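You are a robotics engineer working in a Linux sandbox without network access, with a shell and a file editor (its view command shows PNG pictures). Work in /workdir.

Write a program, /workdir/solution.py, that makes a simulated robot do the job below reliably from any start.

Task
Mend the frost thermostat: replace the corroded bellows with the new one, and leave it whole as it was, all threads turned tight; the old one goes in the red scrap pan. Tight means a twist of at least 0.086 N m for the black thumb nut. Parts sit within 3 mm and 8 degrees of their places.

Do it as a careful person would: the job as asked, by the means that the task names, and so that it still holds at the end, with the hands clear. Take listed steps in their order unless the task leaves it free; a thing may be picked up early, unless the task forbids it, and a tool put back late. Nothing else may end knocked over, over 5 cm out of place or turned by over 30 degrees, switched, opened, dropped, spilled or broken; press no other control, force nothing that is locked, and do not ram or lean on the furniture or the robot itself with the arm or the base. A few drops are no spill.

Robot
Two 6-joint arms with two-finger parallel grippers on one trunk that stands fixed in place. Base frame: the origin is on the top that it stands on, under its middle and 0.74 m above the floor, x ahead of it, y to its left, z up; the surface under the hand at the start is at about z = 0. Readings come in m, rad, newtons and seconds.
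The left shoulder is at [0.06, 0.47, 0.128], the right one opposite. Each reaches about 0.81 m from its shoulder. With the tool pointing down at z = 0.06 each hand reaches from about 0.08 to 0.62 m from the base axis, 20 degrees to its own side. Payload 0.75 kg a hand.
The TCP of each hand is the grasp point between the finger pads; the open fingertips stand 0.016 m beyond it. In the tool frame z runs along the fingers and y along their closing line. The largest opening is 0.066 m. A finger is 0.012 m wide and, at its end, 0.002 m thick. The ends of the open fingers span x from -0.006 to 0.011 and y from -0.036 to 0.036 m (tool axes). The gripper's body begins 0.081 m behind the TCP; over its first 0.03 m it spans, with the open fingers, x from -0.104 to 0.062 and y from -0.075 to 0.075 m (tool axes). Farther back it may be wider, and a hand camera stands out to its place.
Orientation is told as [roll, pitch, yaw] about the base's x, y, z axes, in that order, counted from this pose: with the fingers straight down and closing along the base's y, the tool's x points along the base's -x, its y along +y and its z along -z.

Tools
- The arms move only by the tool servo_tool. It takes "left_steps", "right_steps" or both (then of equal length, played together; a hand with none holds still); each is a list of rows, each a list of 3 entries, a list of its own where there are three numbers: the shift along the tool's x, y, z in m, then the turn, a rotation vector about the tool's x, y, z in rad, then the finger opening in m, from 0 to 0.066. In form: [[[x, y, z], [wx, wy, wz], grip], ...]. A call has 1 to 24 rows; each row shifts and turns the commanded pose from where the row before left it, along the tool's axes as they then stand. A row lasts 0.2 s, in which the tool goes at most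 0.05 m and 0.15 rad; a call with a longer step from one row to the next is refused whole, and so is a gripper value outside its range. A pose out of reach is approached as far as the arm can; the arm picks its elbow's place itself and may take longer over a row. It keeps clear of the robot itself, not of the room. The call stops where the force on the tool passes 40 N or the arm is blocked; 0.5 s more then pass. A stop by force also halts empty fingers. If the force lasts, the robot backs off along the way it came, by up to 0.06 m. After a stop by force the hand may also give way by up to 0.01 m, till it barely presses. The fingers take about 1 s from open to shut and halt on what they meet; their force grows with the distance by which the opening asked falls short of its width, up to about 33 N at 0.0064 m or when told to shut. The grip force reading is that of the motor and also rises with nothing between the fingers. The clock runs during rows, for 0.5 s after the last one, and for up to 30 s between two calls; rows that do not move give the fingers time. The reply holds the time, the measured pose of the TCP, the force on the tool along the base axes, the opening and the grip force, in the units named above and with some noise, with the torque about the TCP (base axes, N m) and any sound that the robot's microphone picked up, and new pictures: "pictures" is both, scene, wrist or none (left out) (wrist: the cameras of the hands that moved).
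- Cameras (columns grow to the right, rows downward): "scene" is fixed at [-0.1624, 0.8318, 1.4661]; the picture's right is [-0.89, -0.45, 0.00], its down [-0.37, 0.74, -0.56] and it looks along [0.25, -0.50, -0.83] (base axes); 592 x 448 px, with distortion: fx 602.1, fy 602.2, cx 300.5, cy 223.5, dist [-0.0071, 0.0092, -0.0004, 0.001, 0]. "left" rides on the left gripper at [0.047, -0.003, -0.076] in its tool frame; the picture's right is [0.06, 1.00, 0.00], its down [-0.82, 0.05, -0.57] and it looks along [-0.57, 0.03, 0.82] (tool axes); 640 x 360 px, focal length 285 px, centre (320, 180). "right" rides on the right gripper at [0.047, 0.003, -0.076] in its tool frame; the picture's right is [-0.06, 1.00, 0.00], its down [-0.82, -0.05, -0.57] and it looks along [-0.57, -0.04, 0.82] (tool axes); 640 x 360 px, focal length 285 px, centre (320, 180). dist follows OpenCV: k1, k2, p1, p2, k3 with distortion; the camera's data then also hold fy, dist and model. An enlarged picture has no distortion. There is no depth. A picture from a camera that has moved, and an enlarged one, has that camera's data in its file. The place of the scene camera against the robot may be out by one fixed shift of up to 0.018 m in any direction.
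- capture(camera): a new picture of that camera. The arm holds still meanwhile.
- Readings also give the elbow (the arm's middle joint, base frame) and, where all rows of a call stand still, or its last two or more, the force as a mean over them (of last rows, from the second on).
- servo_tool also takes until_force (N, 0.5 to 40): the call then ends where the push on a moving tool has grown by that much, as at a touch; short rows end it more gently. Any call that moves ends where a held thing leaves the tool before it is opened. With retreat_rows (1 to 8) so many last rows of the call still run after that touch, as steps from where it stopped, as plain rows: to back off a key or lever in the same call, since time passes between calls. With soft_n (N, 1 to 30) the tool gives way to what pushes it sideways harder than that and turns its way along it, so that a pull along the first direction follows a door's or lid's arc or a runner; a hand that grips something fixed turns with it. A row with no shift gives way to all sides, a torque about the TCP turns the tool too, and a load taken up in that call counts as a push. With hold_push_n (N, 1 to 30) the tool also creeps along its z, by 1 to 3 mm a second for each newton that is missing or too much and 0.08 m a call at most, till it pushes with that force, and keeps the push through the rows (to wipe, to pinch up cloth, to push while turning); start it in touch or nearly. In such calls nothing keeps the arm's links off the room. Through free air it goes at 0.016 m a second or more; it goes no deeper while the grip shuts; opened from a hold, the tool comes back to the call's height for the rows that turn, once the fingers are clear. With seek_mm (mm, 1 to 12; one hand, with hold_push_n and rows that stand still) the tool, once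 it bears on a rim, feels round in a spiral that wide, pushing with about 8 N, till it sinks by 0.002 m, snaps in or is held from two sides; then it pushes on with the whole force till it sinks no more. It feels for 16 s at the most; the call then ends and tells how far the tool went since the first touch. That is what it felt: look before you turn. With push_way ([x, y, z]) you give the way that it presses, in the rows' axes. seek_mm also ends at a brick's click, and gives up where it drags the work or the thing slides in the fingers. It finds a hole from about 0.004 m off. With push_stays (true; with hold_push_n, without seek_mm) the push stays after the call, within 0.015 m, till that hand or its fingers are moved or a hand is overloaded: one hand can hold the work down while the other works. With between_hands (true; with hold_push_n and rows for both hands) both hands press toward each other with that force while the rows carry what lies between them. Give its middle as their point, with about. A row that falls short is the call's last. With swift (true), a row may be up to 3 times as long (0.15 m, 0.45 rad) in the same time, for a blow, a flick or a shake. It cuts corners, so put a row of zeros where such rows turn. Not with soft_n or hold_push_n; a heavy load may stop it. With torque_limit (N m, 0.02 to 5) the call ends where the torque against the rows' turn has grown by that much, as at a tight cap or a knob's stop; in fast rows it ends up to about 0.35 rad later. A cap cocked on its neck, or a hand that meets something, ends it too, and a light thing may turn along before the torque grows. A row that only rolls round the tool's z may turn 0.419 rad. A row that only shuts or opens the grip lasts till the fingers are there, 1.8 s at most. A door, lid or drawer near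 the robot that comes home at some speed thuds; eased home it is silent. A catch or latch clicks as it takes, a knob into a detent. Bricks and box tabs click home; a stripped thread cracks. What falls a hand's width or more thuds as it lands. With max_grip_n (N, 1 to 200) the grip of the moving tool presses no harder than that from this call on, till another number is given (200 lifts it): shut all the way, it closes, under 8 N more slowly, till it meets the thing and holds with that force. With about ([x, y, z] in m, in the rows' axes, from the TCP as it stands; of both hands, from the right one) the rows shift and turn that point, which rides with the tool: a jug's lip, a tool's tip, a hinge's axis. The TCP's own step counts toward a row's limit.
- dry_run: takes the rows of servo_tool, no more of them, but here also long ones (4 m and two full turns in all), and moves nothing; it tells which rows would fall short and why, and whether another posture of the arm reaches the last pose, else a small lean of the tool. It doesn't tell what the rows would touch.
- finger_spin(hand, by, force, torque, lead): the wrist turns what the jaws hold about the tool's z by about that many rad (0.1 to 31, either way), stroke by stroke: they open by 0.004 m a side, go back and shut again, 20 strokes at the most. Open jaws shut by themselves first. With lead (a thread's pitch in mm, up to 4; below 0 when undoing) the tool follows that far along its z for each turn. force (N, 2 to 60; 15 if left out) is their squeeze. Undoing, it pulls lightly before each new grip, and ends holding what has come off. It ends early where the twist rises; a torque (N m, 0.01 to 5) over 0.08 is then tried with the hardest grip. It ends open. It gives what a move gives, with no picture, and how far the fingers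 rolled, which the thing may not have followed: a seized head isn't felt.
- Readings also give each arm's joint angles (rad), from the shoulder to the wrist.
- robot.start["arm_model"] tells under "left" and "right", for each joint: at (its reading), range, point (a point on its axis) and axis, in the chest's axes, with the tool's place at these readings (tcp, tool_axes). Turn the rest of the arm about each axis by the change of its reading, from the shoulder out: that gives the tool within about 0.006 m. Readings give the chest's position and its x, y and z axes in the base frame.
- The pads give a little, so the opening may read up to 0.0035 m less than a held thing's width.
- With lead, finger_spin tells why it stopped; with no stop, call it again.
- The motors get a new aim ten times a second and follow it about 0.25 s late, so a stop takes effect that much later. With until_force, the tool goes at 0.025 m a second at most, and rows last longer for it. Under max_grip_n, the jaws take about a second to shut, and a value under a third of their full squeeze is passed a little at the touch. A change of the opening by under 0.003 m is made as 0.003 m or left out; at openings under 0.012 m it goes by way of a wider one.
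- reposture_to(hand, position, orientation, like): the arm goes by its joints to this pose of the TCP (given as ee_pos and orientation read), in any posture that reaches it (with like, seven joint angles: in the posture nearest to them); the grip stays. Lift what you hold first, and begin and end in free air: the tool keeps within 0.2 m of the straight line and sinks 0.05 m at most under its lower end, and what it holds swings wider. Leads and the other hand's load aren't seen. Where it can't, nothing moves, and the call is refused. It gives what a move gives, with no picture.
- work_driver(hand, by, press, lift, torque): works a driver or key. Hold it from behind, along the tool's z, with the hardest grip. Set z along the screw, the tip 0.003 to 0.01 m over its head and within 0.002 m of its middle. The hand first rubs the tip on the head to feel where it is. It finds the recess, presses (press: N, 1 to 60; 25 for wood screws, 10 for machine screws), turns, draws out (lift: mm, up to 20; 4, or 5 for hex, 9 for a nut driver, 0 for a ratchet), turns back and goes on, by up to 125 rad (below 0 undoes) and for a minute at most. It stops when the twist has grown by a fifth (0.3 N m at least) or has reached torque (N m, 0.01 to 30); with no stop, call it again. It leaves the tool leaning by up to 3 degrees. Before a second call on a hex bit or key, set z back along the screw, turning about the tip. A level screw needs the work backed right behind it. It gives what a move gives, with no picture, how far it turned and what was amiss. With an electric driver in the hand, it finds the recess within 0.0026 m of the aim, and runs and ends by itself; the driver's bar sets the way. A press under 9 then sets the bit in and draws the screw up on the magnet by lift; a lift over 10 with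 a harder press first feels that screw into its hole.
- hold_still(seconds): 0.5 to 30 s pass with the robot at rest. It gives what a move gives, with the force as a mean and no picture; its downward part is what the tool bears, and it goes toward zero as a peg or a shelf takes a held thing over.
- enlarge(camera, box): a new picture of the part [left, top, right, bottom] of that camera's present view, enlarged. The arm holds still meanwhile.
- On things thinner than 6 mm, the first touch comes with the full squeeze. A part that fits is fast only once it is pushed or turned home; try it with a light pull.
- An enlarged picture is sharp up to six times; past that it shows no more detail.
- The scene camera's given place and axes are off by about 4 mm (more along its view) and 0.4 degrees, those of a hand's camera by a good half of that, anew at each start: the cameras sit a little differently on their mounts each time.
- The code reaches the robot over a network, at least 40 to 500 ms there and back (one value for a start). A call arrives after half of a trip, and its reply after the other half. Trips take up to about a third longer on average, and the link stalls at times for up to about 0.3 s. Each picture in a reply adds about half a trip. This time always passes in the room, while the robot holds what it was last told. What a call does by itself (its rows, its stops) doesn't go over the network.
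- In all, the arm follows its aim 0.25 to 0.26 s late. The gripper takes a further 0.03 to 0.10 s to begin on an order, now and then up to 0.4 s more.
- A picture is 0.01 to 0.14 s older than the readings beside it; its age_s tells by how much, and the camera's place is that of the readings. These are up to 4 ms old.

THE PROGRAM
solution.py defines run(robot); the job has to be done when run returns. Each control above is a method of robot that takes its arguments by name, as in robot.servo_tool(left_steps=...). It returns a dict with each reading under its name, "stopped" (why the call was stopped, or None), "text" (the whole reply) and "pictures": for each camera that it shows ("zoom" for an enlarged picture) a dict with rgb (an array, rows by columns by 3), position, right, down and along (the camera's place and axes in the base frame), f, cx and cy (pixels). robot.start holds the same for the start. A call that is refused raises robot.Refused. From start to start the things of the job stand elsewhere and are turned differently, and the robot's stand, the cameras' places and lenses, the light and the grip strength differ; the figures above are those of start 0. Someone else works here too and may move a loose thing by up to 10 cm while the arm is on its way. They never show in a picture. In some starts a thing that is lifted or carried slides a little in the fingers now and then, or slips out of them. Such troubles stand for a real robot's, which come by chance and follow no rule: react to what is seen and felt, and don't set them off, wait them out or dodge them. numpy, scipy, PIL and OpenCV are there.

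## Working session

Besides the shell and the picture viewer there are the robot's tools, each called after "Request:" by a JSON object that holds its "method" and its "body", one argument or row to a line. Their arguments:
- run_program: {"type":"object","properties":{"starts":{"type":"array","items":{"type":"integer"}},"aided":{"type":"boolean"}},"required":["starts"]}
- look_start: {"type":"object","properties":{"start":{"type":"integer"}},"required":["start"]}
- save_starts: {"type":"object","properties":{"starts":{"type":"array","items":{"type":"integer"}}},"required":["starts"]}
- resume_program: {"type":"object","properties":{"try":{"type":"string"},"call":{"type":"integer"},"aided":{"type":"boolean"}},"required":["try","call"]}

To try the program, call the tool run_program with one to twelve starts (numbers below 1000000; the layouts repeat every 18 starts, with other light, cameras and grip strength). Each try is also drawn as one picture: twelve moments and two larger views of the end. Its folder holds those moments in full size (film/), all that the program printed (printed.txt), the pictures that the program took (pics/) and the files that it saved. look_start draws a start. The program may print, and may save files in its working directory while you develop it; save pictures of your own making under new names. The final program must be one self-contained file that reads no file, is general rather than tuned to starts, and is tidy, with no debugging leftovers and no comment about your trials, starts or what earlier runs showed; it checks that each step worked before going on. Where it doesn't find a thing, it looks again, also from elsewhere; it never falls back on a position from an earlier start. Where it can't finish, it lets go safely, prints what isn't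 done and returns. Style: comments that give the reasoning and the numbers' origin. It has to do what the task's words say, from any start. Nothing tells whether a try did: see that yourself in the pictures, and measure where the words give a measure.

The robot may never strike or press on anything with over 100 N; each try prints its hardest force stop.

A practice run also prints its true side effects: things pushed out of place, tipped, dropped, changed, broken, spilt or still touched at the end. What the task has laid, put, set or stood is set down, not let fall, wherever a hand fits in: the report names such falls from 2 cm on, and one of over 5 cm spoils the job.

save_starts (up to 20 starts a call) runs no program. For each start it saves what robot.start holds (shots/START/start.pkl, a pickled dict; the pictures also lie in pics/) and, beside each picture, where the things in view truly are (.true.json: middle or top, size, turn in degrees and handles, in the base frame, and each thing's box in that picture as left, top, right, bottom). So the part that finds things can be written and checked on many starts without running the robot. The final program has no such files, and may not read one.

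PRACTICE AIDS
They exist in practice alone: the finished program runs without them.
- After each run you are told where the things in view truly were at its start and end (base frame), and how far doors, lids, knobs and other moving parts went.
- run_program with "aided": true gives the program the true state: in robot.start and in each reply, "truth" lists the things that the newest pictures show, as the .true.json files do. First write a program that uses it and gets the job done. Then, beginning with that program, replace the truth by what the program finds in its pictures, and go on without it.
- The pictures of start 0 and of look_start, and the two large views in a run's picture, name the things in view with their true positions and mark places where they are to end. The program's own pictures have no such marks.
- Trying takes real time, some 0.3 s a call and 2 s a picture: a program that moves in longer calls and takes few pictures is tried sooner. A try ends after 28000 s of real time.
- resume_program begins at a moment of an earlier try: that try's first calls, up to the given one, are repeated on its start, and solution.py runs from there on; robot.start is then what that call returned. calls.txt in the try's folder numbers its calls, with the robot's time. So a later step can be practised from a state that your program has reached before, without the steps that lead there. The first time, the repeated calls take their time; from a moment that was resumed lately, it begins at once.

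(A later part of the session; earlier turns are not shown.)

```bash
cd /workdir && cat src/00_geometry.py src/10_arm.py
```

```text
from functools import cached_property

import cv2
import numpy as np
from scipy.linalg import block_diag
from scipy.spatial.distance import cdist
from scipy.spatial.transform import Rotation

MM = 0.001
DEG = np.pi / 180
CUBE = np.array([(x, y, z) for x in (-1, 1) for y in (-1, 1) for z in (-1, 1)])


# ---------------------------------------------------------------- poses (4 x 4, metres)

def pose(R=None, p=(0, 0, 0)):
    T = np.eye(4)
    if R is not None:
        T[:3, :3] = R
    T[:3, 3] = p
    return T


def inv(T):
    return pose(T[:3, :3].T, -T[:3, :3].T @ T[:3, 3])


def rot(v):
    return cv2.Rodrigues(np.asarray(v, float))[0]


def rotvec(R):
    return Rotation.from_matrix(R).as_rotvec()


def apply(T, points):
    return np.asarray(points) @ T[:3, :3].T + T[:3, 3]


def flat(x, y, yaw=0.0, z=0.0):
    """The pose of something that stands upright."""
    return pose(rot([0, 0, yaw]), (x, y, z))


def shift(x=0.0, y=0.0, z=0.0):
    """A shift given in millimetres."""
    return pose(None, (x * MM, y * MM, z * MM))


def yaw_of(T):
    return np.arctan2(T[1, 0], T[0, 0])


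def wrap(angle, period=2 * np.pi):
    return (angle + period / 2) % period - period / 2


def gap(A, B):
    """The shift and the turn (base axes) that lead from pose A to pose B."""
    return np.r_[B[:3, 3] - A[:3, 3], rotvec(B[:3, :3] @ A[:3, :3].T)]


def moved(T, step):
    return pose(rot(step[3:]) @ T[:3, :3], T[:3, 3] + step[:3])


def adjoint(T):
    """Takes a small shift and turn along the axes of T to the axes that T is given in."""
    R = T[:3, :3]
    return np.block([[R, np.cross(np.eye(3), T[:3, 3]) @ R], [0 * R, R]])


def norm(v):
    return float(np.linalg.norm(v))


class Trouble(Exception):
    """A step did not work, and trying again did not help."""


# ---------------------------------------------------------------- the arms

FINGERS_DOWN = np.diag([-1.0, 1.0, -1.0])
JOINTS = [0, 1, 3, 4, 5, 6]          # the third of the seven listed joints does not move
OPEN = 0.066
# A joint is a spring towards its aim. It slips once it lags by more than BAND, and creeps inside
# that band with the time constant CREEP. All three were measured with slow ramps and steps.
STIFFNESS = np.array([70.0, 220.0, 400.0, 20.0, 60.0, 10.0])            # N m / rad
BAND = np.array([0.25, 1.08, 0.57, 0.18, 0.43, 0.35]) * DEG
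CREEP = np.array([13.0, 28.0, 8.5, 30.0, 18.0, 12.0])                   # s
SAG = np.array([0.0, -0.8, 0.0, 0.3, 0.0, -0.2]) * DEG                    # aim - angle of a joint at ease
ROW = 0.2                                                               # s
STRETCH = 0.598          # shoulder to wrist; 0.606 is the straight arm


class Kinematics:
    def __init__(self, model, chest):
        self.at = np.array(model["at"])[JOINTS]
        self.limits = np.array(model["range"])[JOINTS]
        self.points = apply(chest, np.array(model["point"])[JOINTS])
        axes = np.array(model["axis"])[JOINTS] @ chest[:3, :3].T
        self.axes = axes / np.linalg.norm(axes, axis=1)[:, None]
        self.tool = chest @ pose(Rotation.from_matrix(np.array(model["tool_axes"]).T).as_matrix(), model["tcp"])
        self.roll_sign = np.sign(self.axes[5] @ self.tool[:3, 2])

    def chain(self, q):
        """The tool's pose, and a point on each joint's axis with that axis."""
        R, p, points, axes = np.eye(3), np.zeros(3), [], []
        for axis, point, turn in zip(self.axes, self.points, q - self.at):
            here = R @ point + p
            points.append(here)
            axes.append(R @ axis)
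            R = R @ rot(axis * turn)
            p = here - R @ point
        return pose(R, p) @ self.tool, np.array(points), np.array(axes)

    def forward(self, q):
        return self.chain(q)[0]

    def jacobian(self, q):
        T, points, axes = self.chain(q)
        return T, np.c_[np.cross(axes, T[:3, 3] - points), axes].T

    def inverse(self, T, q):
        for _ in range(30):
            now, J = self.jacobian(q)
            error = gap(now, T)
            if np.abs(error).max() < 1e-6:
                break
            step = np.linalg.solve(J.T @ J + 1e-7 * np.eye(6), J.T @ error)
            q = q + step * min(1.0, 0.3 / (np.abs(step).max() + 1e-12))
        return q

    def to_wrist(self, T):
        """From the shoulder to the wrist's middle, with the tool at T."""
        return apply(T @ inv(self.tool), self.points[4]) - self.points[1]

    def solve(self, T):
        """The angles for pose T with the elbow up and the wrist not flipped over."""
        way, way_at_start = self.to_wrist(T), self.to_wrist(self.tool)
        waist = self.at[0] + self.axes[0, 2] * wrap(np.arctan2(way[1], way[0]) - np.arctan2(way_at_start[1], way_at_start[0]))
        q = np.array([waist, 0.2, 1.3, 0.0, 1.3, 0.0])
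        q[5] = self.roll_sign * yaw_of(inv(self.forward(q)) @ T)
        q = self.inverse(T, q)
        return np.r_[q[:5], wrap(q[5])]


class Arm:
    """One arm: steers the soft, sticky joints to where the hand should truly be."""

    def __init__(self, robot, name, start, model):
        self.robot, self.name, self.other = robot, name, None
        self.kin = Kinematics(model, pose(np.array(start["chest axes"]).T, start["chest position"]))
        self.offset = np.zeros(6)        # true joint angles minus the read ones, learnt from the pictures
        self.opening, self.hold, self.heard = OPEN, None, []
        self.read(start)
        self.aim, self.seen_at = self.q + SAG, self.q
        self.ease, self.ease_doubt = SAG.copy(), np.full(6, (0.5 * DEG) ** 2)

    def read(self, reply):
        name = self.name
        told = pose(Rotation.from_euler("xyz", reply[name + "_orientation"]).as_matrix() @ FINGERS_DOWN,
                    reply[name + "_ee_pos"])
        # Angles are told in steps of 0.1 degrees, the place in steps of 0.1 mm: weigh them so.
        q = np.array(reply[name + "_joint angles"])[JOINTS]
        T, J = self.kin.jacobian(q)
        weight = np.r_[np.full(3, 1 / 0.04e-3), np.full(3, 1 / (0.035 * DEG))]
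        A = J * weight[:, None]
        self.q = q + np.linalg.solve(A.T @ A + np.eye(6) / (0.04 * DEG) ** 2, A.T @ (weight * gap(T, told)))
        self.time = reply["t"]
        self.width = reply[name + "_gripper_width"]
        self.force = np.array(reply[name + "_contact_force"])
        self.torque = np.array(reply[name + "_torque"])

    @property
    def T(self):
        """The true pose of the hand, as far as it is known."""
        return self.kin.forward(self.q + self.offset)

    def correct(self, error):
        self.offset = self.offset + error

    def angles_for(self, T, near=None):
        return self.kin.inverse(T, (self.q if near is None else near) + self.offset) - self.offset

    def reach(self, T):
        """The angles for pose T, or None where the arm cannot work well: stretched, at a limit, or with a straight wrist."""
        if not 0.2 < norm(self.kin.to_wrist(T)) < STRETCH:
            return None
        q = self.kin.solve(T) - self.offset
        inside = (np.abs(q - self.kin.limits.mean(1)) < np.ptp(self.kin.limits, axis=1) / 2 - 0.1).all()
        return q if inside and q[4] > 0.4 and abs(q[3]) < 1.4 else None

    def play(self, steps, end, **options):
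        """One call with these steps, after which the joints aim at end. Returns why it was stopped, if it was."""
        rows = [[np.asarray(move).tolist(), np.asarray(turn).tolist(), float(self.opening)] for move, turn in steps]
        reply = self.robot.servo_tool(**{self.name + "_steps": rows}, **options)
        self.read(reply)
        self.other.read(reply)
        self.heard += [line for line in reply["text"].split("\n") if line.startswith("heard")]
        self.aim = end
        # A stop makes the measured pose the commanded one, for both arms.
        for arm in (self, self.other) if reply["stopped"] else ():
            arm.aim, arm.ease_doubt = arm.q, np.full(6, (0.5 * DEG) ** 2)
        return reply["stopped"]

    def resync(self):
        """Rows are steps from a commanded pose that is never told. In free air, this makes it known again."""
        self.aim, T = self.q, self.kin.forward(self.q)
        reply = self.robot.reposture_to(hand=self.name, position=T[:3, 3].tolist(), like=np.insert(self.q, 2, 0).tolist(),
                                        orientation=Rotation.from_matrix(T[:3, :3] @ FINGERS_DOWN).as_euler("xyz").tolist())
        self.read(reply)

    def send(self, aims, free=True, **options):
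        """Play one row for each set of joint aims. In free air, learn from the outcome where the joints are at ease."""
        for first in range(0, len(aims), 24):
            part, q, time = [self.aim] + aims[first:first + 24], self.q, self.time
            poses = [self.kin.forward(aim) for aim in part]
            steps = [inv(A) @ B for A, B in zip(poses, poses[1:])]
            stopped = self.play([(D[:3, 3], rotvec(D[:3, :3])) for D in steps], part[-1], **options)
            if stopped:
                return stopped
            if free:
                self.learn_ease(q, part, self.time - time)
        return None

    def learn_ease(self, q, aims, duration):
        def outcome(ease):
            angle = q
            spans = [max(duration - ROW * len(aims) - 0.1, 0.0)] + [ROW] * (len(aims) - 2) + [0.5]
            for aim, span in zip(aims, spans):
                lag = np.clip(aim - ease - angle, -BAND, BAND)
                angle = aim - ease - lag * np.exp(-span / CREEP)
            return angle
        probe = np.sqrt(self.ease_doubt)
        slope = (outcome(self.ease + probe) - outcome(self.ease - probe)) / (2 * probe)
        self.ease_doubt = self.ease_doubt + (0.02 * DEG) ** 2 + min(0.3 * norm(self.q - q), 0.2) * (1.0 * DEG) ** 2
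        noise = (0.04 * DEG) ** 2 + (0.12 * DEG * slope) ** 2
        gain = self.ease_doubt * slope / (self.ease_doubt * slope ** 2 + noise)
        surprise = self.q - outcome(self.ease)
        if np.abs(surprise).max() > 1.5 * DEG:      # friction cannot explain this: something was in the way
            return
        self.ease = np.clip(self.ease + gain * surprise, SAG - 1.2 * DEG, SAG + 1.2 * DEG)
        self.ease_doubt = self.ease_doubt * (1 - gain * slope)

    def ramp(self, start, end, speed=0.1):
        """Joint aims, one a row, that lead evenly from start to end within the limits of a row."""
        way = [self.kin.forward(q) for q in np.linspace(start, end, 6)]
        step = 5 * np.array([gap(A, B) for A, B in zip(way, way[1:])])
        count = max(np.linalg.norm(step[:, :3], axis=1).max() / (speed * ROW), np.linalg.norm(step[:, 3:], axis=1).max() / 0.135,
                    np.abs(end - start)[:5].max() / 0.1, 1)
        return list(np.linspace(start, end, int(np.ceil(count)) + 1)[1:])

    def stride(self, *targets, speed=0.1, dwell=4, **options):
        """Take the joints through these sets of angles."""
        aims, here = [self.aim], self.q
        for target in targets:
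            change = target - here
            # Lead by most of the friction band for a real move; a tiny one is left to the creep, which
            # cannot overshoot. The shoulder hardly creeps, so it is led sooner.
            lead = np.sign(change) * np.minimum(np.abs(change) * [2, 8, 2, 2, 2, 2], [0.7, 0.88, 0.7, 0.7, 0.7, 0.7] * BAND)
            first, last = here + self.ease + lead, target + self.ease + lead
            leg = self.ramp(first, last, speed)
            aims += self.ramp(aims[-1], first) + leg if len(leg) > 1 else self.ramp(aims[-1], last)
            here = target
        return self.send(aims[1:] + aims[-1:] * dwell, **options)

    def roll(self, angle, step=0.3, **options):
        """Turn about the tool's z alone; such rows may be longer. Clockwise from above is positive."""
        count = int(np.ceil(abs(angle) / step))
        rows = [(np.zeros(3), [0, 0, angle / count])] * count + [(np.zeros(3), np.zeros(3))]
        return self.play(rows, self.aim + np.eye(6)[5] * self.kin.roll_sign * angle, **options)

    def nudge(self, T, **options):
        """A small move, made by the wrist where a slight lean allows it: the wrist sticks least."""
        error = gap(self.T, T)
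        lean = norm(error[3:])
        error[3:] *= max(0.0, 1 - 0.3 * DEG / (lean + 1e-9))
        if norm(error[:3]) > 4 * MM or lean > 1.2 * DEG:
            return self.stride(self.angles_for(T), **options)
        weight = np.array([1, 1, 0.5, 0.04, 0.04, 0.08])
        A = self.kin.jacobian(self.q + self.offset)[1] * weight[:, None]
        reluctance = np.diag([0.1, 0.01, 0.15, 0.03, 0.03, 0.01]) ** 2
        return self.stride(self.q + np.linalg.solve(A.T @ A + reluctance, A.T @ (weight * error)), **options)

    def settle(self, T, within=0.5, tries=6, **options):
        """Bring the hand to pose T, to within so many mm sideways."""
        for _ in range(tries):
            error = gap(self.T, T)
            if norm(error[:2]) < within * MM and abs(error[2]) < (within + 0.4) * MM and norm(error[3:]) < 1.2 * DEG:
                return True
            self.nudge(T, **options)
        return False

    def loaded(self, q, force):
        """The aims with which the hand, held at angles q, exerts this force (base axes)."""
        torque = self.kin.jacobian(q)[1][:3].T @ force
        spring = torque / STIFFNESS
        return q + self.ease + spring + np.clip(3 * spring, -0.85 * BAND, 0.85 * BAND)

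    def push(self, force, q=None, dwell=2, **options):
        aim = self.loaded(self.q if q is None else q, np.asarray(force, float))
        return self.send(self.ramp(self.aim, aim, 0.02) + [aim] * dwell, free=False, **options)

    def grip(self, opening, **options):
        self.opening = opening
        return self.send([self.aim] * 3, free=False, **options)
```

```bash
cd /workdir && cat src/20_vision.py src/25_parts.py
```

```text
# ---------------------------------------------------------------- shapes and how they look

# Each colour as the cameras mostly show it, and how far its three tones (see below) stray with the light.
COLOURS = dict(table=((82, 98, 68), (0.6, 0.09, 0.14)), black=((50, 46, 42), (0.4, 0.09, 0.12)),
               grey=((78, 73, 70), (0.35, 0.09, 0.12)), white=((205, 195, 175), (0.27, 0.11, 0.14)),
               red=((180, 42, 32), (0.6, 0.5, 0.4)), green=((45, 130, 52), (0.6, 0.35, 0.2)),
               brass=((195, 145, 48), (0.45, 0.2, 0.25)), rust=((85, 64, 42), (0.4, 0.16, 0.16)),
               printed=((225, 218, 205), (0.25, 0.11, 0.14)))
NAMES = list(COLOURS)
TABLE, GREEN, PRINTED = NAMES.index("table"), NAMES.index("green"), NAMES.index("printed")
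DULL = len(NAMES)        # mirrors its surroundings or hardly shows: it hides things but gives no edges


def tone(rgb):
    """Brightness and two hues, on a log scale so that shade only shifts the first."""
    r, g, b = np.moveaxis(np.log(np.asarray(rgb, np.float32) + 20), -1, 0)
    return np.stack([(r + g + b) / 3, 1.6 * (r - g), b - (r + g) / 2], -1)


TONES = np.vstack([tone([rgb for rgb, _ in COLOURS.values()]), np.zeros(3)])


class Solid:
    """An upright box or cylinder between two corners (given in mm)."""

    def __init__(self, is_round, colour, low, high):
        self.is_round, self.colour = is_round, NAMES.index(colour) if colour else DULL
        self.low, self.high = np.array(low) * MM, np.array(high) * MM
        self.middle, self.half = (self.low + self.high) / 2, (self.high - self.low) / 2

    def hit(self, eye, rays):
        """How far along each ray it is met (inf if never), and on which face."""
        a, b = (self.low - eye) / rays, (self.high - eye) / rays
        near, far = np.minimum(a, b), np.maximum(a, b)
        if self.is_round:
            c = eye[:2] - self.middle[:2]
            A, B = (rays[:, :2] ** 2).sum(1), rays[:, :2] @ c
            root = np.sqrt(np.maximum(B * B - A * (c @ c - self.half[0] ** 2), 0))
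            near[:, :2], far[:, :2] = ((-B - root) / A)[:, None], ((-B + root) / A)[:, None]
        depth = near.max(1)
        return np.where((depth < far.min(1)) & (depth > 0), depth, np.inf), near.argmax(1)

    def outline(self, eye, step):
        """Points along every line that may show as an edge, each with the line's direction."""
        lines, parts = [], []
        if self.is_round:
            radius, to_eye = self.half[0], eye[:2] - self.middle[:2]
            turns = np.linspace(0, 2 * np.pi, max(10, int(2 * np.pi * radius / step)), endpoint=False)
            ring = np.c_[np.cos(turns), np.sin(turns), 0 * turns]
            for z in (1, -1) if self.half[2] > 0.2 * MM else (1,):
                parts.append(np.c_[self.middle + (ring + [0, 0, z]) * self.half, np.cross([0, 0, 1], ring)])
            if norm(to_eye) > radius:
                for turn in np.arctan2(to_eye[1], to_eye[0]) + np.array([1, -1]) * np.arccos(radius / norm(to_eye)):
                    lines.append(([np.cos(turn), np.sin(turn), 0], 2))
        else:
            lines = [(np.roll([0, u, v], axis), axis) for axis in range(3) for u in (-1, 1) for v in (-1, 1)]
        for centre, axis in lines:
            count, along = int(2 * self.half[axis] / step), np.eye(3)[axis]
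            spread = (2 * np.arange(count)[:, None] + 1) / max(count, 1) - 1
            parts.append(np.c_[self.middle + (centre + spread * along) * self.half, np.tile(along, (count, 1))])
        return np.vstack(parts)

    def distance(self, points):
        out = np.abs(points - self.middle)
        if self.is_round:
            out = np.stack([np.hypot(out[..., 0], out[..., 1]), out[..., 2]], -1) - self.half[1:]
        else:
            out = out - self.half
        return np.linalg.norm(np.maximum(out, 0), axis=-1) + np.minimum(out.max(-1), 0)


def box(colour, x0, x1, y0, y1, z0, z1):
    return Solid(False, colour, (x0, y0, z0), (x1, y1, z1))


def disc(colour, radius, z0, z1, x=0.0, y=0.0):
    return Solid(True, colour, (x - radius, y - radius, z0), (x + radius, y + radius, z1))


def cast(shapes, rays):
    """Depth, colour and face number of what rays from the origin meet among (solids, pose) pairs."""
    depth, colour, face = np.full(len(rays), np.inf), np.zeros(len(rays), int), np.full(len(rays), -1)
    length = (rays ** 2).sum(1)
    for i, (solids, T) in enumerate(shapes):
        eye, turned = inv(T)[:3, 3], rays @ T[:3, :3] + 1e-12
        for k, solid in enumerate(solids):
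            way = solid.middle - eye
            near = np.flatnonzero((turned @ way) ** 2 >= (way @ way - solid.half @ solid.half) * length)
            if len(near):
                here, side = solid.hit(eye, turned[near])
                nearer = here < depth[near]
                near = near[nearer]
                depth[near], colour[near], face[near] = here[nearer], solid.colour, 4 * (100 * i + k) + side[nearer]
    return depth, colour, face


def twisted(T, twist):
    """A pose after a small shift and turn along its own axes."""
    return T @ pose(rot(twist[3:]), twist[:3])


class Picture:
    def __init__(self, data):
        rgb, self.f = data["rgb"], data["f"]
        self.centre = np.array([data["cx"], data["cy"]]) - 0.5       # pixel 0 covers 0 to 1
        if "dist" in data:
            K = np.array([[self.f, 0, self.centre[0]], [0, self.f, self.centre[1]], [0, 0, 1]])
            rgb = cv2.undistort(rgb, K, np.asarray(data["dist"], float))
        self.rgb, self.size = rgb, np.array(rgb.shape[1::-1])
        self.tone = tone(cv2.GaussianBlur(rgb.astype(np.float32), (0, 0), 0.6))
        self.hidden = np.zeros(rgb.shape[:2], np.uint8)
        axes = np.c_[data["right"], data["down"], data["along"]]
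        self.told = pose(Rotation.from_matrix(axes).as_matrix(), data["position"])

    def pixels(self, points):
        return points[..., :2] / np.maximum(points[..., 2:], 1e-3) * self.f + self.centre

    def rays(self, pixels):
        return np.c_[(pixels - self.centre) / self.f, np.ones(len(pixels))]

    def hide(self, points):
        """Leave out what lies behind the hull of these points (camera axes)."""
        cv2.fillConvexPoly(self.hidden, cv2.convexHull(self.pixels(points).clip(-5000, 5000).astype(np.int32)), 1)

    def shows(self, pixels):
        u, v = np.moveaxis(np.clip(pixels, 0, self.size - 1).astype(int), -1, 0)
        return ((pixels > 3) & (pixels < self.size - 4)).all(-1) & (self.hidden[v, u] == 0)

    @cached_property
    def likeness(self):
        """For each pixel and colour, 0 to 1: how well they agree. The green top shows the camera's colour cast."""
        tones = self.tone[self.hidden == 0]
        top = tones[(np.abs(tones - TONES[TABLE]) < [0.6, 0.18, 0.2]).all(1)]
        cast_off = (np.median(top, 0) - TONES[TABLE]) * [0.5, 1, 1] if len(top) > 5000 else 0
        layers = [1 / (1 + (((self.tone - cast_off - middle) / spread) ** 2).sum(-1) ** 2 / 25)
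                  for middle, (_, spread) in zip(TONES, COLOURS.values())]
        # Unlike a white wall, printed paper has strokes on it.
        kernel = np.ones((17, 17))
        paper = cv2.morphologyEx(layers[PRINTED], cv2.MORPH_CLOSE, kernel) * (self.hidden == 0)
        strokes = (cv2.morphologyEx(self.tone[..., 0], cv2.MORPH_BLACKHAT, kernel) > 0.2) * (paper > 0.5)
        layers[PRINTED] = paper * np.minimum(cv2.blur(np.float32(strokes), (41, 41)) / 0.08, 1)
        return np.float32(layers + [0 * layers[0]]) * (self.hidden == 0)

    def edges(self, shapes, index):
        """The visible edge points of one shape: place on it, pixel, normal, and the step in tone to expect."""
        solids, T = shapes[index]
        eye = inv(T)[:3, 3]
        step = 3.5 * norm(eye) / self.f
        found = [(k, solid.outline(eye, step)[:0 if solid.colour == DULL else None]) for k, solid in enumerate(solids)]
        lines = np.vstack([points for _, points in found])
        owner = 100 * index + np.concatenate([np.full(len(points), k) for k, points in found])
        seen = apply(T, lines[:, :3])
        at = self.pixels(seen)
        along = (self.pixels(apply(T, lines[:, :3] + 1e-4 * lines[:, 3:])) - at) / 1e-4
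        length = np.linalg.norm(along, axis=1)
        keep = (seen[:, 2] > 0.02) & self.shows(at) & (length * seen[:, 2] > 0.3 * self.f)
        points, at, owner, seen = lines[keep, :3], at[keep], owner[keep], seen[keep]
        normal = along[keep, ::-1] * [-1, 1] / length[keep, None]
        depth, colour, face = (a.reshape(4, -1) for a in cast(
            shapes, self.rays(np.vstack([at + k * normal for k in (-0.1, 0.1, -1.8, 1.8)]))))
        keep = ((depth[:2].min(0) > seen[:, 2] - 0.8 * MM) & (face[0] != face[1]) & (face[:2] // 4 == owner).any(0)
                & (colour[:2] == colour[2:]).all(0))
        # Where a mirroring face borders on a coloured one, the edge shows but its step is unknown.
        contrast = (TONES[colour[1]] - TONES[colour[0]]) * (colour[:2] != DULL).all(0)[:, None]
        return points[keep], at[keep], normal[keep], contrast[keep]

    def profiles(self, at, normal, contrast, reach):
        """How strongly the expected step shows across each edge, at every half pixel up to reach."""
        steps = np.arange(-reach - 1, reach + 1.1, 0.5)
        line = at[:, None] + normal[:, None] * steps[:, None]
        tones = 0
        for k in (-1.2, 0, 1.2):
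            grid = (line + k * (normal[:, ::-1] * [1, -1])[:, None]).astype(np.float32)
            tones = tones + cv2.remap(self.tone, grid, None, cv2.INTER_LINEAR, borderMode=cv2.BORDER_REPLICATE) / 3
        change, size = tones[:, 4:] - tones[:, :-4], np.linalg.norm(contrast, axis=1)[:, None]
        signed = np.einsum("nsc,nc->ns", change, contrast / (size + 1e-9))
        return steps[2:-2], np.maximum(np.where(size > 0.2, signed, 0.4 * np.linalg.norm(change, axis=2)), 0)

    def slopes(self, T, points, normal):
        """How many pixels each edge moves along its normal for a twist of the shape."""
        seen = apply(T, points)
        across = np.c_[normal, -(normal * seen[:, :2]).sum(1) / seen[:, 2]] * self.f / seen[:, 2:] @ T[:3, :3]
        return np.c_[across, np.cross(points, across)]


def best_on_grid(J, doubt, steps, strength):
    """Try all values of the three twists that move the edges most, so that no near-by edge misleads the fit."""
    root = np.linalg.cholesky(doubt)
    power, ways = np.linalg.eigh(root.T @ J.T @ J @ root / len(J))
    ranges = [np.linspace(-3.2, 3.2, 2 * min(int(2.2 * np.sqrt(max(p, 0))), 13) + 1) for p in power[-3:]]
    grid = np.stack(np.meshgrid(*[r if len(r) > 1 else [0.0] for r in ranges]), -1).reshape(-1, 3)
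    twists = grid @ (root @ ways[:, -3:]).T
    some = np.arange(0, len(J), 1 + len(J) // 200)
    value = cv2.blur(cv2.dilate(strength[some], np.ones((1, 3))), (3, 1))
    index = np.clip((twists @ J[some].T - steps[0]) * 2 + 0.5, 0, len(steps) - 1).astype(int)
    return twists[np.argmax(value[np.arange(len(some)), index].mean(1) - 0.002 * (grid ** 2).sum(1))]


def agreement(normals, found, unseen):
    """The share of the edges that were found, in the direction where it is worst; it is `unseen` where there are none.

    Something that has slid along its length still matches with its long sides; this does not let it pass.
    """
    everything = normals.T @ normals + 4 * np.eye(2)
    return float(np.linalg.eigvals(np.linalg.solve(everything, normals.T * found @ normals + 4 * unseen * np.eye(2))).real.min())


def track(picture, shapes, count, doubt, unseen):
    """Fit the first count shapes to the picture; the others only hide them.

    Returns their twists, the information that the picture gives on these, and how well each
    shape and then all of them together agree with the picture.
    """
    twist, prior, reach = np.zeros(6 * count), np.linalg.inv(doubt), None
    for _ in range(3):
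        now = [(solids, twisted(T, twist[6 * i:6 * i + 6]) if i < count else T) for i, (solids, T) in enumerate(shapes)]
        found = [picture.edges(now, i) for i in range(count)]
        owner = np.concatenate([np.full(len(edges[0]), i) for i, edges in enumerate(found)])
        if len(owner) < 8:
            return 0 * twist, 0 * doubt, np.full(count + 1, unseen)
        J = block_diag(*[picture.slopes(now[i][1], found[i][0], found[i][2]) for i in range(count)])
        first = reach is None
        reach = int(np.clip(2 + 4 * np.sqrt((J @ doubt * J).sum(1).mean()), 3, 40)) if first else max(2, min(reach // 2, 5))
        _, at, normal, contrast = (np.vstack(column) for column in zip(*found))
        steps, step = picture.profiles(at, normal, contrast, reach)
        strength = step ** 2 / (step ** 2 + 0.1 ** 2) * np.sqrt(np.minimum(step / 0.6, 1))
        change = best_on_grid(J, doubt, steps, strength.astype(np.float32)) if first and reach > 4 else 0 * twist
        left, middle, right = step[:, :-2], step[:, 1:-1], step[:, 2:]
        places = steps[1:-1] + np.clip(0.25 * (left - right) / np.minimum(left - 2 * middle + right, -1e-9), -0.25, 0.25)
        strength = strength[:, 1:-1] * ((middle >= left) & (middle > right))
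        rows, sure = np.arange(len(J)), np.linalg.norm(contrast, axis=1) > 0.2
        for width in np.geomspace(min(0.6 * reach, 2.5), 0.8, 4):
            likely = strength * np.exp(-0.5 * ((places - (J @ change)[:, None]) / width) ** 2)
            best = likely.argmax(1)
            weight = likely[rows, best] / (likely[rows, best] + 0.1)
            weighted = J.T * weight * np.where(sure, 1, 0.3) / (2 * width) ** 2    # neighbours share their errors
            information = weighted @ J
            change = np.linalg.solve(information + prior, weighted @ places[rows, best] - prior @ twist)
        twist = twist + change
    picture.last = found, places[rows, best] - J @ change, weight * np.where(sure, 1, 0.3), J  # DEV
    sets = [sure & (owner == i) for i in range(count)] + [sure]
    return twist, information, np.array([agreement(normal[chosen], weight[chosen] > 0.45, unseen) for chosen in sets])


def pattern(shapes, size):
    """Points on top of upright shapes with their colours, and a ring round them at the heights of their underside and top."""
    grid = np.arange(-8.5, 9) * size / 14
    xy = np.stack(np.meshgrid(grid, grid), -1)

    def surface(side):
        eye = pose(rot([np.pi * (side > 0), 0, 0]), (0, 0, 20.0 * side))       # from this far the rays are all but parallel
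        rays = apply(inv(eye), np.c_[xy.reshape(-1, 2), np.zeros(len(grid) ** 2)])
        depth, colour, _ = cast([([s for s in solids if s.colour != DULL], inv(eye) @ T) for solids, T in shapes], rays / rays[:, 2:])
        return np.where(np.isfinite(depth), 20.0 - depth, -1).reshape(xy.shape[:2]), colour.reshape(xy.shape[:2])

    (top, colour), (minus_bottom, _) = surface(1), surface(-1)
    rim, minus_foot = cv2.dilate(top, np.ones((3, 3))), cv2.dilate(minus_bottom, np.ones((3, 3)))
    inside, ring = top > -1, (top == -1) & (rim > -1)
    return np.c_[xy[inside], top[inside]], colour[inside], np.c_[xy[ring], -minus_foot[ring]], np.c_[xy[ring], rim[ring]]


def vote(views, shapes, size, centre, radius, height, turns, allowed):
    """Search round centre for where the colours in (picture, camera pose) views fit the shapes, at so many turns.

    Returns the best few as (fit, pose); each plain view adds about 0.8 to the fit.
    """
    top, colour, low_ring, high_ring = pattern(shapes, size)
    main = np.bincount(colour).argmax()
    share = 1 / np.sqrt(np.bincount(colour)[colour])      # a small patch of another colour tells much
    normal = np.r_[-np.linalg.lstsq(top[:, :2] - top[:, :2].mean(0), top[:, 2], rcond=None)[0], 1]
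    normal, maps = normal / norm(normal), []
    for picture, _ in views:
        like, visible = picture.likeness, picture.hidden == 0
        maps.append((np.pad(like - like[TABLE] - 0.15 * visible, ((0, 0), (1, 1), (1, 1))),
                     np.pad(np.maximum(like[TABLE], like[GREEN] * (main != GREEN)) - like[main] - 0.4 * visible, 1)))

    def placed(places, points):
        cos, sin = np.cos(places[:, 2:]), np.sin(places[:, 2:])
        return np.stack([places[:, :1] + cos * points[:, 0] - sin * points[:, 1],
                         places[:, 1:2] + sin * points[:, 0] + cos * points[:, 1], 0 * cos + points[:, 2] + height], -1)

    def lookup(picture, C, points):
        u, v = np.moveaxis(np.clip(picture.pixels(apply(inv(C), points)) + 1.5, 0, picture.size + 1).astype(int), -1, 0)
        return v, u

    def fit(places, some=slice(None)):
        tops, *rings = (placed(places, points[some]) for points in (top, low_ring, high_ring))
        middle, tip = np.moveaxis(placed(places, top.mean(0) + [0 * normal, normal]), 1, 0)
        total = 0
        for (picture, C), (inside, around) in zip(views, maps):
            # Seen edge on, a face would fit into any sliver of its colour.
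            squarely = ((tip - middle) * (C[:3, 3] - middle)).sum(1) / np.linalg.norm(C[:3, 3] - middle, axis=1)
            total += np.clip(squarely / 0.6, 0, 1) * (inside[(colour[some], *lookup(picture, C, tops))] @ share[some] / share[some].sum()
                                                      + 0.6 * np.maximum(*(around[lookup(picture, C, ring)] for ring in rings)).mean(1))
        return total

    def grid(reach, step, angles):
        line = np.arange(-np.floor(reach / step), np.floor(reach / step) + 1) * step
        return np.stack(np.meshgrid(line, line, np.unique(angles)), -1).reshape(-1, 3)

    step, turn = min(size / 7, 0.03), 2 * np.pi / turns
    places = grid(radius, step, np.arange(turns) * turn) + np.r_[centre, 0]
    places = places[(np.hypot(*(places[:, :2] - centre).T) < radius) & allowed(places)]
    scores = np.concatenate([fit(part, slice(0, None, 3)) for part in np.array_split(places, 1 + len(places) // 4000)])
    results = []
    for _ in range(5):
        best = places[scores.argmax()]
        scores[(np.hypot(*(places - best)[:, :2].T) < 0.3 * size) & (np.abs(wrap(places[:, 2] - best[2], np.pi / 2)) < 25 * DEG)] = -np.inf
        for fine in (3, 8):
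            near = best + grid(2.01 / fine * step, step / fine, np.arange(-2, 3) * turn / fine * (turns > 1))
            near_scores = fit(near)
            best = near[np.argmax(near_scores - 0.01 * np.hypot(*(near - best)[:, :2].T) / size)]
        results.append((near_scores.max(), flat(*best, height)))
    return sorted(results, key=lambda result: -result[0])


# ---------------------------------------------------------------- the things of the job
# Sizes in mm, fitted to close pictures of each part. A part's origin is the middle of its underside.

STUDS = (-30, 46)        # along the plate; the terminal block is at its -x end
PITCH = 1.0 * MM
AXIS = 8                 # bellows, spindle and knob stand here
PLATE = ([box("black", -61.35, 61.35, -27.55, 27.55, 0.3, 10.3), box("white", -51.75, -38.05, -16.85, 16.85, 10.3, 22)]
         + [disc("grey", 2.5, 22, 22.8, -45, y) for y in (-11, 0, 11)]
         + [solid for x in STUDS for solid in (disc(None, 4.65, 10.3, 32.8, x), disc("white", 4.65, 32.8, 33, x),
                                               disc("white", 2.55, 33, 47.3, x))])
BRIDGE = ([box(None, -47, 47, -12.1, 12.1, 0, 7.8), box("white", -47, 47, -12.1, 12.1, 7.8, 8),
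           box("red", -11.75, 11.75, -10.65, 10.65, 8, 15), disc("brass", 5.05, 15, 19.1), disc("brass", 3.1, 19.1, 33.7)]
          + [disc("black", 2.85, 8, 8.05, x - AXIS) for x in STUDS]
          + [box("brass", x - 2.5, x + 2.5, -15.4, 15.4, 12, 12.3) for x in (-6.15, 6.15)])
NUT = [disc("black", 7.6, 0.3, 9.6)]
NEW_BELLOWS = [disc("brass", 19, 6, 19.1), disc("brass", 3.75, 19.1, 20.8), disc(None, 8, 0, 6)]
OLD_BELLOWS = [disc("rust", 19, 6, 19.1), disc(None, 8, 0, 6)]
COVER = [box("white", -61.8, 61.8, -27.9, 27.9, 0, 47), disc("black", 4.5, 47, 47.05, AXIS)]
KNOB = [disc("grey", 21.8, 0, 2.2), disc("grey", 15.3, 2.2, 18.5), disc("white", 12, 18.5, 19)]
TRAY_FLOOR = 4


def tray(colour, x, y, height, wall=6):
    return [box(colour, -x, x, -y, y, 0, TRAY_FLOOR), box(colour, -x, x, -y, wall - y, 0, height),
            box(colour, -x, x, y - wall, y, 0, height), box(colour, -x, wall - x, -y, y, 0, height),
            box(colour, x - wall, x, -y, y, 0, height)]


SPARES_TRAY, SCRAP_PAN = tray("green", 65, 55, 24), tray("red", 70, 60, 30)
# The leaflet is an A3 card that leans back on a prop; its origin is under the card's middle.
CARD, CARD_PLACE = [box("printed", -210, 210, 0, 2, 0, 297)], pose(rot([-26.5 * DEG, 0, 0]), (0, -66 * MM, 0))
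PROP = [box(None, -210, 210, 20, 130, 0, 150)]
# The robot's own middle post, which leans back from a round foot at the origin.
POST_FOOT = [disc(None, 46, 0, 45), disc(None, 42, 45, 75), disc(None, 32, 75, 115)]
POST, POST_PLACE = [disc(None, 23, 0, 650)], pose(rot([0, -17.5 * DEG, 0]), (0, 0, 0.08))
```

```bash
cd /workdir && cat src/30_world.py src/40_plan.py
```

```text
# ---------------------------------------------------------------- what is where

def spread(sideways, up, tilt, turn):
    """Standard deviations (mm, mm, degrees, degrees) as a covariance of the six errors of a pose."""
    return np.diag(np.array([sideways * MM, sideways * MM, up * MM, tilt * DEG, tilt * DEG, turn * DEG]) ** 2)


STANDING, FITTED, RIGID = spread(0, 0.3, 0.15, 0), spread(0.3, 0.3, 0.4, 0.5), spread(0, 0, 0, 0)
# Between flat pads a thing can slide two ways and pivot one way; tool axes, about the pads' middle.
PLAY, PADS = np.diag(np.array([0.5 * MM, 0.12 * MM, 0.5 * MM, 0.25 * DEG, 0.7 * DEG, 0.3 * DEG]) ** 2), shift(2, 0, 11)
# What the models' own faults leave, however many edges are seen. The rims of trays and cards are easily mixed up.
SHARP, ROUGH = spread(0.12, 0.12, 0.15, 0.15), spread(7, 7, 3, 3)

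# The hand, in mm along the tool's axes, measured in pictures. A finger widens and thickens from its tip.
TIP, TIP_X = 17, (-2.2, 8.1)
HAND = np.array([(x, y, -86, 16) for x in (-8, 10) for y in np.linspace(-62, 62, 7)]            # rail
                + [(30, 0, -88, 16), (48, 0, -88, 17)]                                          # camera
                + [(x, y, -124, 30) for x in (-88, -55) for y in (-8, 8)]                       # bracket
                + [(0, 0, z, 38) for z in (-125, -165, -205)]) * MM


def finger(side, opening):
    """Points on the skin of one finger."""
    return np.array([(x, side * (opening / 2 / MM + y), TIP - 72 * part)
                     for part in (0, 0.08, 0.18, 0.3, 0.45, 0.62, 0.8, 1.0, 1.2)
                     for x in np.linspace(TIP_X[0] - 20 * min(part, 1), TIP_X[1] + 25 * min(part, 1), 3)
                     for y in (0, 2 + 20 * part)]) * MM


def spheres(arm, q, opening):
    """The arm at angles q as rows of x, y, z and radius."""
    T, joints, _ = arm.kin.chain(q + arm.offset)
    skin = np.vstack([finger(side, opening) for side in (-1, 1)])
    links = np.vstack([np.linspace(joints[1], joints[2], 6), np.linspace(joints[2], joints[4], 7)[1:]])
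    return np.vstack([np.c_[apply(T, skin), np.zeros(len(skin))], np.c_[apply(T, HAND[:, :3]), HAND[:, 3]],
                      np.c_[links, [0.06] + [0.045] * 4 + [0.06] + [0.045] * 6]])


def apart(balls, others):
    """The least gap between two arms' spheres, less a margin; the fingers are better known than the rest."""
    radii = balls[:, 3:] + others[:, 3]
    return (cdist(balls[:, :3], others[:, :3]) - radii - np.where(radii > 0, 12, 5) * MM).min()


class Thing:
    """Something that stands on the table or rides on its parent, which is another thing or an arm."""

    def __init__(self, name, solids=(), grip=None, margin=0.0, clear=0, is_round=False, look_alike=360):
        self.name, self.solids, self.grip, self.margin, self.is_round = name, solids, grip, margin * MM, is_round
        self.parent, self.local, self.loose = None, None, True
        self.clear, self.look_alike = clear, look_alike
        if solids:
            self.skin = np.vstack([solid.outline(np.array([0, 0, 9.0]), 8 * MM)[:, :3] for solid in solids])
            self.size, self.extent = np.ptp(self.skin[:, :2], axis=0).max(), np.linalg.norm(self.skin, axis=1).max()

    @property
    def T(self):
        return self.local if self.parent is None else self.parent.T @ self.local

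    @property
    def root(self):
        """The thing or arm that carries it all."""
        return self if self.parent is None else getattr(self.parent, "root", self.parent)

    def correct(self, error):
        if self.local is not None:
            self.local = twisted(self.local, error)


class World:
    """Keeps the poses of arms, cameras and things in one Kalman filter.

    The hands' readings are some degrees off, so what counts is a thing's pose against the hand, and
    each picture corrects both.
    """

    def __init__(self, robot, things):
        start = robot.start
        self.robot, self.all_things = robot, things
        self.arms = [Arm(robot, name, start, start["arm_model"][name]) for name in ("left", "right")]
        self.scene = Thing("scene")
        for arm, other in zip(self.arms, self.arms[::-1]):
            arm.other, arm.camera = other, Thing(arm.name)
        self.nodes = self.arms + [arm.camera for arm in self.arms] + [self.scene] + things
        self.P = np.zeros((6 * len(self.nodes),) * 2)
        # The doubts of cameras and joints follow what the robot's description says of their errors.
        self.put(self.scene, None, Picture(start["pictures"]["scene"]).told, spread(10, 10, 0.4, 0.4))
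        for arm in self.arms:
            self.put(arm.camera, arm, inv(arm.T) @ Picture(start["pictures"][arm.name]).told, spread(2, 3.5, 0.25, 0.25))
            self.loosen(arm, np.diag(np.array([0.6, 0.6, 0.6, 1.8, 1.8, 1.8]) * DEG) ** 2)

    @property
    def things(self):
        return [thing for thing in self.all_things if thing.root in self.arms or thing.root.local is not None]

    def family(self, thing):
        return [thing] + [member for child in self.all_things if child.parent is thing for member in self.family(child)]

    def slot(self, node):
        return slice(6 * self.nodes.index(node), 6 * self.nodes.index(node) + 6)

    def loosen(self, node, doubt):
        self.P[self.slot(node), self.slot(node)] += doubt

    def put(self, thing, parent, local, doubt):
        thing.parent, thing.local = parent, local
        self.P[self.slot(thing)] = self.P[:, self.slot(thing)] = 0
        self.loosen(thing, doubt)

    def slope(self, node):
        """How the errors of all poses and joints add up to a twist of this node along its own axes."""
        slope = np.zeros((6, len(self.P)))
        if node in self.arms:
            T, J = node.kin.jacobian(node.q + node.offset)
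            slope[:, self.slot(node)] = block_diag(T[:3, :3].T, T[:3, :3].T) @ J
            return slope
        slope[:, self.slot(node)] = np.eye(6)
        return slope if node.parent is None else slope + adjoint(inv(node.local)) @ self.slope(node.parent)

    def picture(self, camera, zoom_on=None):
        """A new picture with the arms masked out; enlarged on the given points, if any."""
        C, arm = inv(camera.T), camera.parent
        if zoom_on is None:
            picture = Picture(self.robot.capture(camera=camera.name)["pictures"][camera.name])
        else:
            whole = Picture(self.robot.start["pictures"][camera.name])
            at = whole.pixels(apply(C, zoom_on))
            half = whole.size / 2 * np.clip(((np.ptp(at, axis=0) + 40) / whole.size).max(), 0.3, 0.99)
            middle = np.clip((at.min(0) + at.max(0)) / 2, half, whole.size - half)
            window = [int(edge) for edge in np.r_[middle - half, middle + half]]
            picture = Picture(self.robot.enlarge(camera=camera.name, box=window)["pictures"]["zoom"])
        picture.camera = camera
        for other in self.arms:
            hulls = [apply(other.T, finger(side, other.width)[:, None] + CUBE * [2.5, 1.5, 2] * MM).reshape(-1, 3) for side in (-1, 1)]
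            if other is not arm:
                hulls += [ball[:3] + CUBE * (0.8 * ball[3] + 5 * MM) for ball in spheres(other, other.q, other.width) if ball[3]]
            for hull in hulls:
                if apply(C, hull)[:, 2].min() > 0:
                    picture.hide(apply(C, hull))
        if arm:
            # The gears give with posture and load, so the joints' offsets wander as the arm moves.
            turned = np.abs(arm.q - arm.seen_at)
            wander = 0.02 + 0.06 * min(norm(turned[:5]), 1) + 0.08 * np.minimum(10 * turned, 1) * [0.3, 0.3, 0.3, 1, 1, 1.5]
            self.loosen(arm, np.diag(wander * DEG) ** 2)
            arm.seen_at = arm.q
        return picture

    def observe(self, picture, group, need=0.6, unseen=0.3):
        """Fit a group of things to the picture, and learn from it if they agree well enough. Returns how well each does."""
        camera, others = picture.camera, [thing for thing in self.things if thing not in group]
        for again in (True, False):
            C = camera.T
            G = np.vstack([self.slope(thing) - adjoint(inv(thing.T) @ C) @ self.slope(camera) for thing in group])
            # Distance is judged by size, and sizes are known to some thousandths.
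            depth = np.concatenate([np.r_[0.004 * (inv(thing.T) @ C)[:3, 3], 0, 0, 0] for thing in group])
            doubt = G @ self.P @ G.T + np.outer(depth, depth) + block_diag(*[ROUGH if thing.margin else SHARP for thing in group])
            twist, information, shares = track(picture, [(thing.solids, inv(C) @ thing.T) for thing in group + others], len(group), doubt, unseen)
            if shares[-1] < need:
                return shares
            gain = self.P @ G.T
            for node, error in zip(self.nodes, (gain @ np.linalg.solve(doubt, twist)).reshape(-1, 6)):
                node.correct(error)
            # A large correction is only roughly linear: fit once more from there.
            if not again or norm(twist[:3]) < 4 * MM and norm(twist[3:6]) < 2 * DEG:
                self.P -= gain @ np.linalg.solve(np.eye(len(doubt)) + information @ doubt, information) @ gain.T
                self.P = (self.P + self.P.T) / 2
                return shares

    def candidates(self, thing, pictures, centre, radius, height=0.0, allowed=lambda places: True):
        """Where the colours of these pictures together would have a thing stand, as (fit, pose)."""
        shapes = [(member.solids, self.within(thing, member)) for member in self.family(thing)]
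        size = np.ptp(np.vstack([apply(T, member.skin) for member, (_, T) in zip(self.family(thing), shapes)])[:, :2], axis=0).max()
        views = [(picture, picture.camera.T) for picture in pictures]
        return vote(views, shapes, size, centre, radius, height, 1 if thing.is_round else 24, allowed)

    def within(self, thing, member):
        return np.eye(4) if member is thing else self.within(thing, member.parent) @ member.local

    def locate(self, thing, pictures, centre, radius, height=0.0, need=0.72):
        """Search the pictures for a thing that stands upright within radius of centre."""
        before, doubt, trials = (thing.parent, thing.local), STANDING + spread(0.05 * thing.size / MM, 0.4 * height / MM, 0, 4), []
        for picture in pictures:
            for fit, T in self.candidates(thing, [picture], centre, radius, height):
                # Colours tell little of which way round a box stands; its edges do.
                for turn in range(0, 360, thing.look_alike) if fit > 0.4 else ():
                    self.put(thing, None, T @ flat(0, 0, turn * DEG), doubt)
                    trials.append((self.observe(picture, self.family(thing), need=2)[-1], fit, thing.local, picture))
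        share, _, T, picture = max(trials, key=lambda trial: trial[0] + 0.2 * trial[1], default=(0,) * 4)
        if share > need:
            self.put(thing, None, T, doubt + spread(25, 0, 0, 4))
            if self.observe(picture, self.family(thing))[-1] > 0.6:
                return True
        self.put(thing, *before, doubt)
        return False


# ---------------------------------------------------------------- where a hand can go

def hand_turn(azimuth, tilt):
    """The camera looks towards azimuth; a positive tilt points the fingers that way too."""
    return rot([0, 0, azimuth]) @ rot([0, -tilt, 0]) @ FINGERS_DOWN


def raised(T, mm):
    return shift(z=mm) @ T


class Grip:
    """How a part is taken by two sides: the fingertips end `low` mm above its origin and come from `rise` mm higher."""

    def __init__(self, width, low, rise, force, azimuths=range(0, 360, 15), tilts=(0, 12, 24, 36, -12), places=(0,), pad=2.5):
        self.width, self.rise, self.force, self.poses = width * MM, rise, force, []
        self.opening = min((width + 15) * MM, OPEN)
        for azimuth in azimuths:
            for tilt in tilts:
                for x in places:
                    R = hand_turn(azimuth * DEG, tilt * DEG)
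                    place = [x, 0, 0] - R @ [pad, 0, 11]
                    place[2] = low - min(R[2] @ [corner, 0, TIP] for corner in TIP_X)
                    # An upright hand in the middle of the part holds it best.
                    self.poses.append(((tilt / 30) ** 2 + ((x - places[0]) / 15) ** 2, pose(R, place * MM)))


class Planner(World):
    def __init__(self, robot, things):
        super().__init__(robot, things)
        for arm in self.arms:
            # An idle hand waits beside its own foot, higher than anything on the table. From there it can look all round.
            x, y, _ = arm.kin.points[1]
            arm.lookouts = [arm.reach(pose(hand_turn(-np.sign(y) * azimuth * DEG, tilt * DEG), (x + 0.14, y - np.sign(y) * 0.13, 0.33)))
                            for azimuth, tilt in ((75, 15), (80, 36), (30, 30), (80, -5), (125, 25))]
            arm.rest = arm.lookouts[0]
            arm.resting = spheres(arm, arm.rest, OPEN)

    def gaps(self, arm, angles, opening, loaded=False, planning=False):
        """The arm's least gap at any of these angles: to the table, to the other arm and to each thing, less their margins.

        A plan may count on the other arm going to rest first, unless that holds something.
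        """
        balls = [spheres(arm, q, opening) for q in angles]
        for thing in self.things:
            if loaded and thing.root is arm:
                skin = apply(inv(arm.T) @ thing.T, thing.skin)
                balls += [np.c_[apply(arm.kin.forward(q + arm.offset), skin), np.zeros(len(skin))] for q in angles]
        balls = np.vstack(balls)
        centres, radii = balls[:, :3], balls[:, 3]
        other = arm.other.resting if planning and arm.other.opening > 0 else spheres(arm.other, arm.other.q, arm.other.width)
        gaps = [(centres[:, 2] - radii).min(), apart(balls, other)]
        for thing in self.things:
            local = apply(inv(thing.T), centres)
            near = (np.linalg.norm(local, axis=1) - radii < thing.extent + 0.04) & (thing.root is not arm)
            gaps.append(min((solid.distance(local[near]) - radii[near]).min(initial=1) for solid in thing.solids) - thing.margin
                        if near.any() else 1)
        return np.array(gaps)

    def strain(self, arm, T, opening, rise):
        """How awkward it is to come down on pose T from `rise` mm above: about 0 to 3, or inf if it cannot be done."""
        angles = [arm.reach(raised(T, rise))]
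        angles += [None if angles[0] is None else arm.reach(T)]
        if angles[1] is None or abs(angles[0][5] - angles[1][5]) > 1:
            return np.inf
        gaps = self.gaps(arm, angles + [np.mean(angles, 0)], opening, planning=True)
        if gaps.min() < 0:
            return np.inf
        stretch, q = norm(arm.kin.to_wrist(raised(T, rise))), angles[1]
        return (0.7 * (np.maximum(1 - gaps / (15 * MM), 0) ** 2).sum() + (max(stretch - 0.5, 0) / 0.1) ** 3
                + 0.3 * q[3] ** 2 + (q[5] / 3) ** 4 + 0.03 * q[5] ** 2 + 2 * max(0.9 - q[4], 0))

    def holds(self, thing, grip, arms=None):
        """The workable ways to take a thing where it is, best first, as (cost, arm, hand pose on the thing)."""
        ways = [(cost + self.strain(arm, thing.T @ G, grip.opening, grip.rise), arm, G)
                for arm in arms or self.arms for cost, G in grip.poses]
        return sorted((way for way in ways if way[0] < np.inf), key=lambda way: way[0])

    def two_holds(self, lower, upper, grip):
        """The best way to hold the lower thing with one hand and then bring the other down on the upper: arm and both poses."""
        best = (np.inf,)
        for arm in self.arms:
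            seconds = [(cost, G, np.vstack([spheres(second, second.reach(raised(upper.T @ G, mm)), grip.opening) for mm in (0, grip.rise)]))
                       for cost, second, G in self.holds(upper, grip, [arm.other])]
            for first_cost, _, H in self.holds(lower, lower.grip, [arm]):
                first = spheres(arm, arm.reach(lower.T @ H), lower.grip.width)
                for cost, G, balls in seconds:
                    room = apart(balls, first) if first_cost + cost < best[0] else 0
                    if room > 0:
                        best = min(best, (first_cost + cost + 3 * max(1 - room / (12 * MM), 0) ** 2, arm, H, G), key=lambda way: way[0])
        if best[0] == np.inf:
            raise Trouble("the two hands cannot both get at the %s" % lower.root.name)
        return best[1:]

    def roll_range(self, arm, T, opening):
        """The longest clear stretch of the last joint's turn (clockwise) with the hand upright at T, as its two ends."""
        q = arm.reach(T)
        best, run = [], []
        for roll in np.linspace(*(arm.kin.limits[5] + [0.2, -0.2]), 35) if q is not None else ():
            clear = self.gaps(arm, [np.r_[q[:5], arm.kin.roll_sign * roll]], opening, planning=True).min() >= 0
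            run = run + [roll] if clear else []
            best = max(best, run, key=len)
        return (best[0], best[-1]) if best else (0.0, 0.0)

    def best_goal(self, arm, thing, G, goals):
        """The cost and the pose of the best of these goals for a thing that is held by G."""
        return min(((self.strain(arm, goal @ G, thing.grip.opening, thing.grip.rise), goal) for goal in goals), key=lambda way: way[0])

    def free_spots(self, thing, near):
        """Places on the bare table for a thing, nearest first, with room for fingers round it."""
        standing = [other for other in self.things if other.root not in self.arms and other is not thing]
        # Only between things that stand on the table is it certain that there is table.
        feet = [apply(other.T, other.skin)[:, :2] for other in standing if other.parent is None]
        hull = cv2.convexHull(np.float32(np.vstack(feet + [arm.kin.points[1, :2] + 0.07 * CUBE[:, :2] for arm in self.arms])))
        line = np.arange(-0.36, 0.361, 0.015)
        spots = np.stack(np.meshgrid(line, line), -1).reshape(-1, 2)
        spots = spots[np.argsort(np.hypot(*spots.T))] + near
        skin = thing.skin[::1 + len(thing.skin) // 60] * [1, 1, 0] + [0, 0, 5 * MM]
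        for spot in spots:
            for turn in (0,) if thing.is_round else (0, 45, -45, 90, -90):
                T = flat(*spot, yaw_of(thing.T) + turn * DEG)
                points = apply(T, skin)
                if (cv2.pointPolygonTest(hull, tuple(spot), True) > 0.25 * thing.size
                        and all(norm(spot - arm.kin.points[1, :2]) > 0.14 + thing.size / 2 for arm in self.arms)
                        and all(solid.distance(apply(inv(other.T), points)).min() > 0.03 + other.margin
                                for other in standing if norm(other.T[:2, 3] - spot) < other.extent + thing.size + 0.05
                                for solid in other.solids)):
                    yield T

    def route(self, arm, goal):
        """Angles that lead up, across and down to the goal angles, as low as is clear: what slips then falls least."""
        def at_level(q, level):
            T = arm.kin.forward(q + arm.offset)
            T[2, 3] = max(T[2, 3], level)
            way = arm.kin.to_wrist(T)
            T[:2, 3] -= way[:2] * max(0, 1 - np.sqrt(max(STRETCH ** 2 - way[2] ** 2, 0)) / norm(way[:2]))
            return arm.angles_for(T, q)

        def gaps(*stations):
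            angles = [q for a, b in zip(stations, stations[1:])
                      for q in np.linspace(a, b, 2 + int((np.abs(b - a) * [30, 30, 25, 12, 12, 7]).max()))]
            return self.gaps(arm, angles, max(arm.width, arm.opening), True)

        # Margins already cover the tall things; over the rest keep room for the sag of the arm.
        tight = np.minimum(np.minimum(gaps(arm.q, arm.q), gaps(goal, goal)), 0) - 1 * MM
        roomy = np.where([0, 1] + [thing.margin > 5 * MM for thing in self.things], tight, 13 * MM)
        for detour in (False, True):
            for level in (0, 0.05, 0.07, 0.09, 0.11, 0.135, 0.16, 0.2, 0.25, 0.32):
                a, b = at_level(arm.q, level), at_level(goal, level)
                if (gaps(arm.q, a) < tight).any() or (gaps(b, goal) < tight).any():
                    continue
                middles = [[], [np.r_[a[:5], b[5]]], [np.r_[b[:5], a[5]]]]
                if detour:
                    middles = [[np.r_[(part * arm.rest + (1 - part) * q)[:5], roll] for q in (a, b)]
                               for part in (0.25, 0.6, 1.0) for roll in ((a[5] + b[5]) / 2, a[5], b[5])]
                for middle in middles:
                    if (gaps(a, *middle, b) >= roomy).all():
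                        stations = [a] + middle + [b]
                        return [q for q, before in zip(stations, [arm.q] + stations) if min(norm(q - before), norm(q - goal)) > 0.02] + [goal]
        raise Trouble("there is no clear way for the %s arm" % arm.name)

    def viewpoints(self, arm, point, distance):
        """Angles from which the hand's camera has the point well in view, beyond the fingers; best first."""
        views = []
        for tilt in (0, 20, 40):
            for azimuth in range(0, 360, 30):
                R = hand_turn(azimuth * DEG, tilt * DEG)
                T = pose(R, point - R @ (arm.camera.local[:3, 3] + distance * rot([0, -16 * DEG, 0])[:, 2]))
                views.append((self.strain(arm, T, OPEN, 1) + tilt / 30, T))
        return [(cost, T) for cost, T in sorted(views, key=lambda view: view[0]) if cost < np.inf]
```

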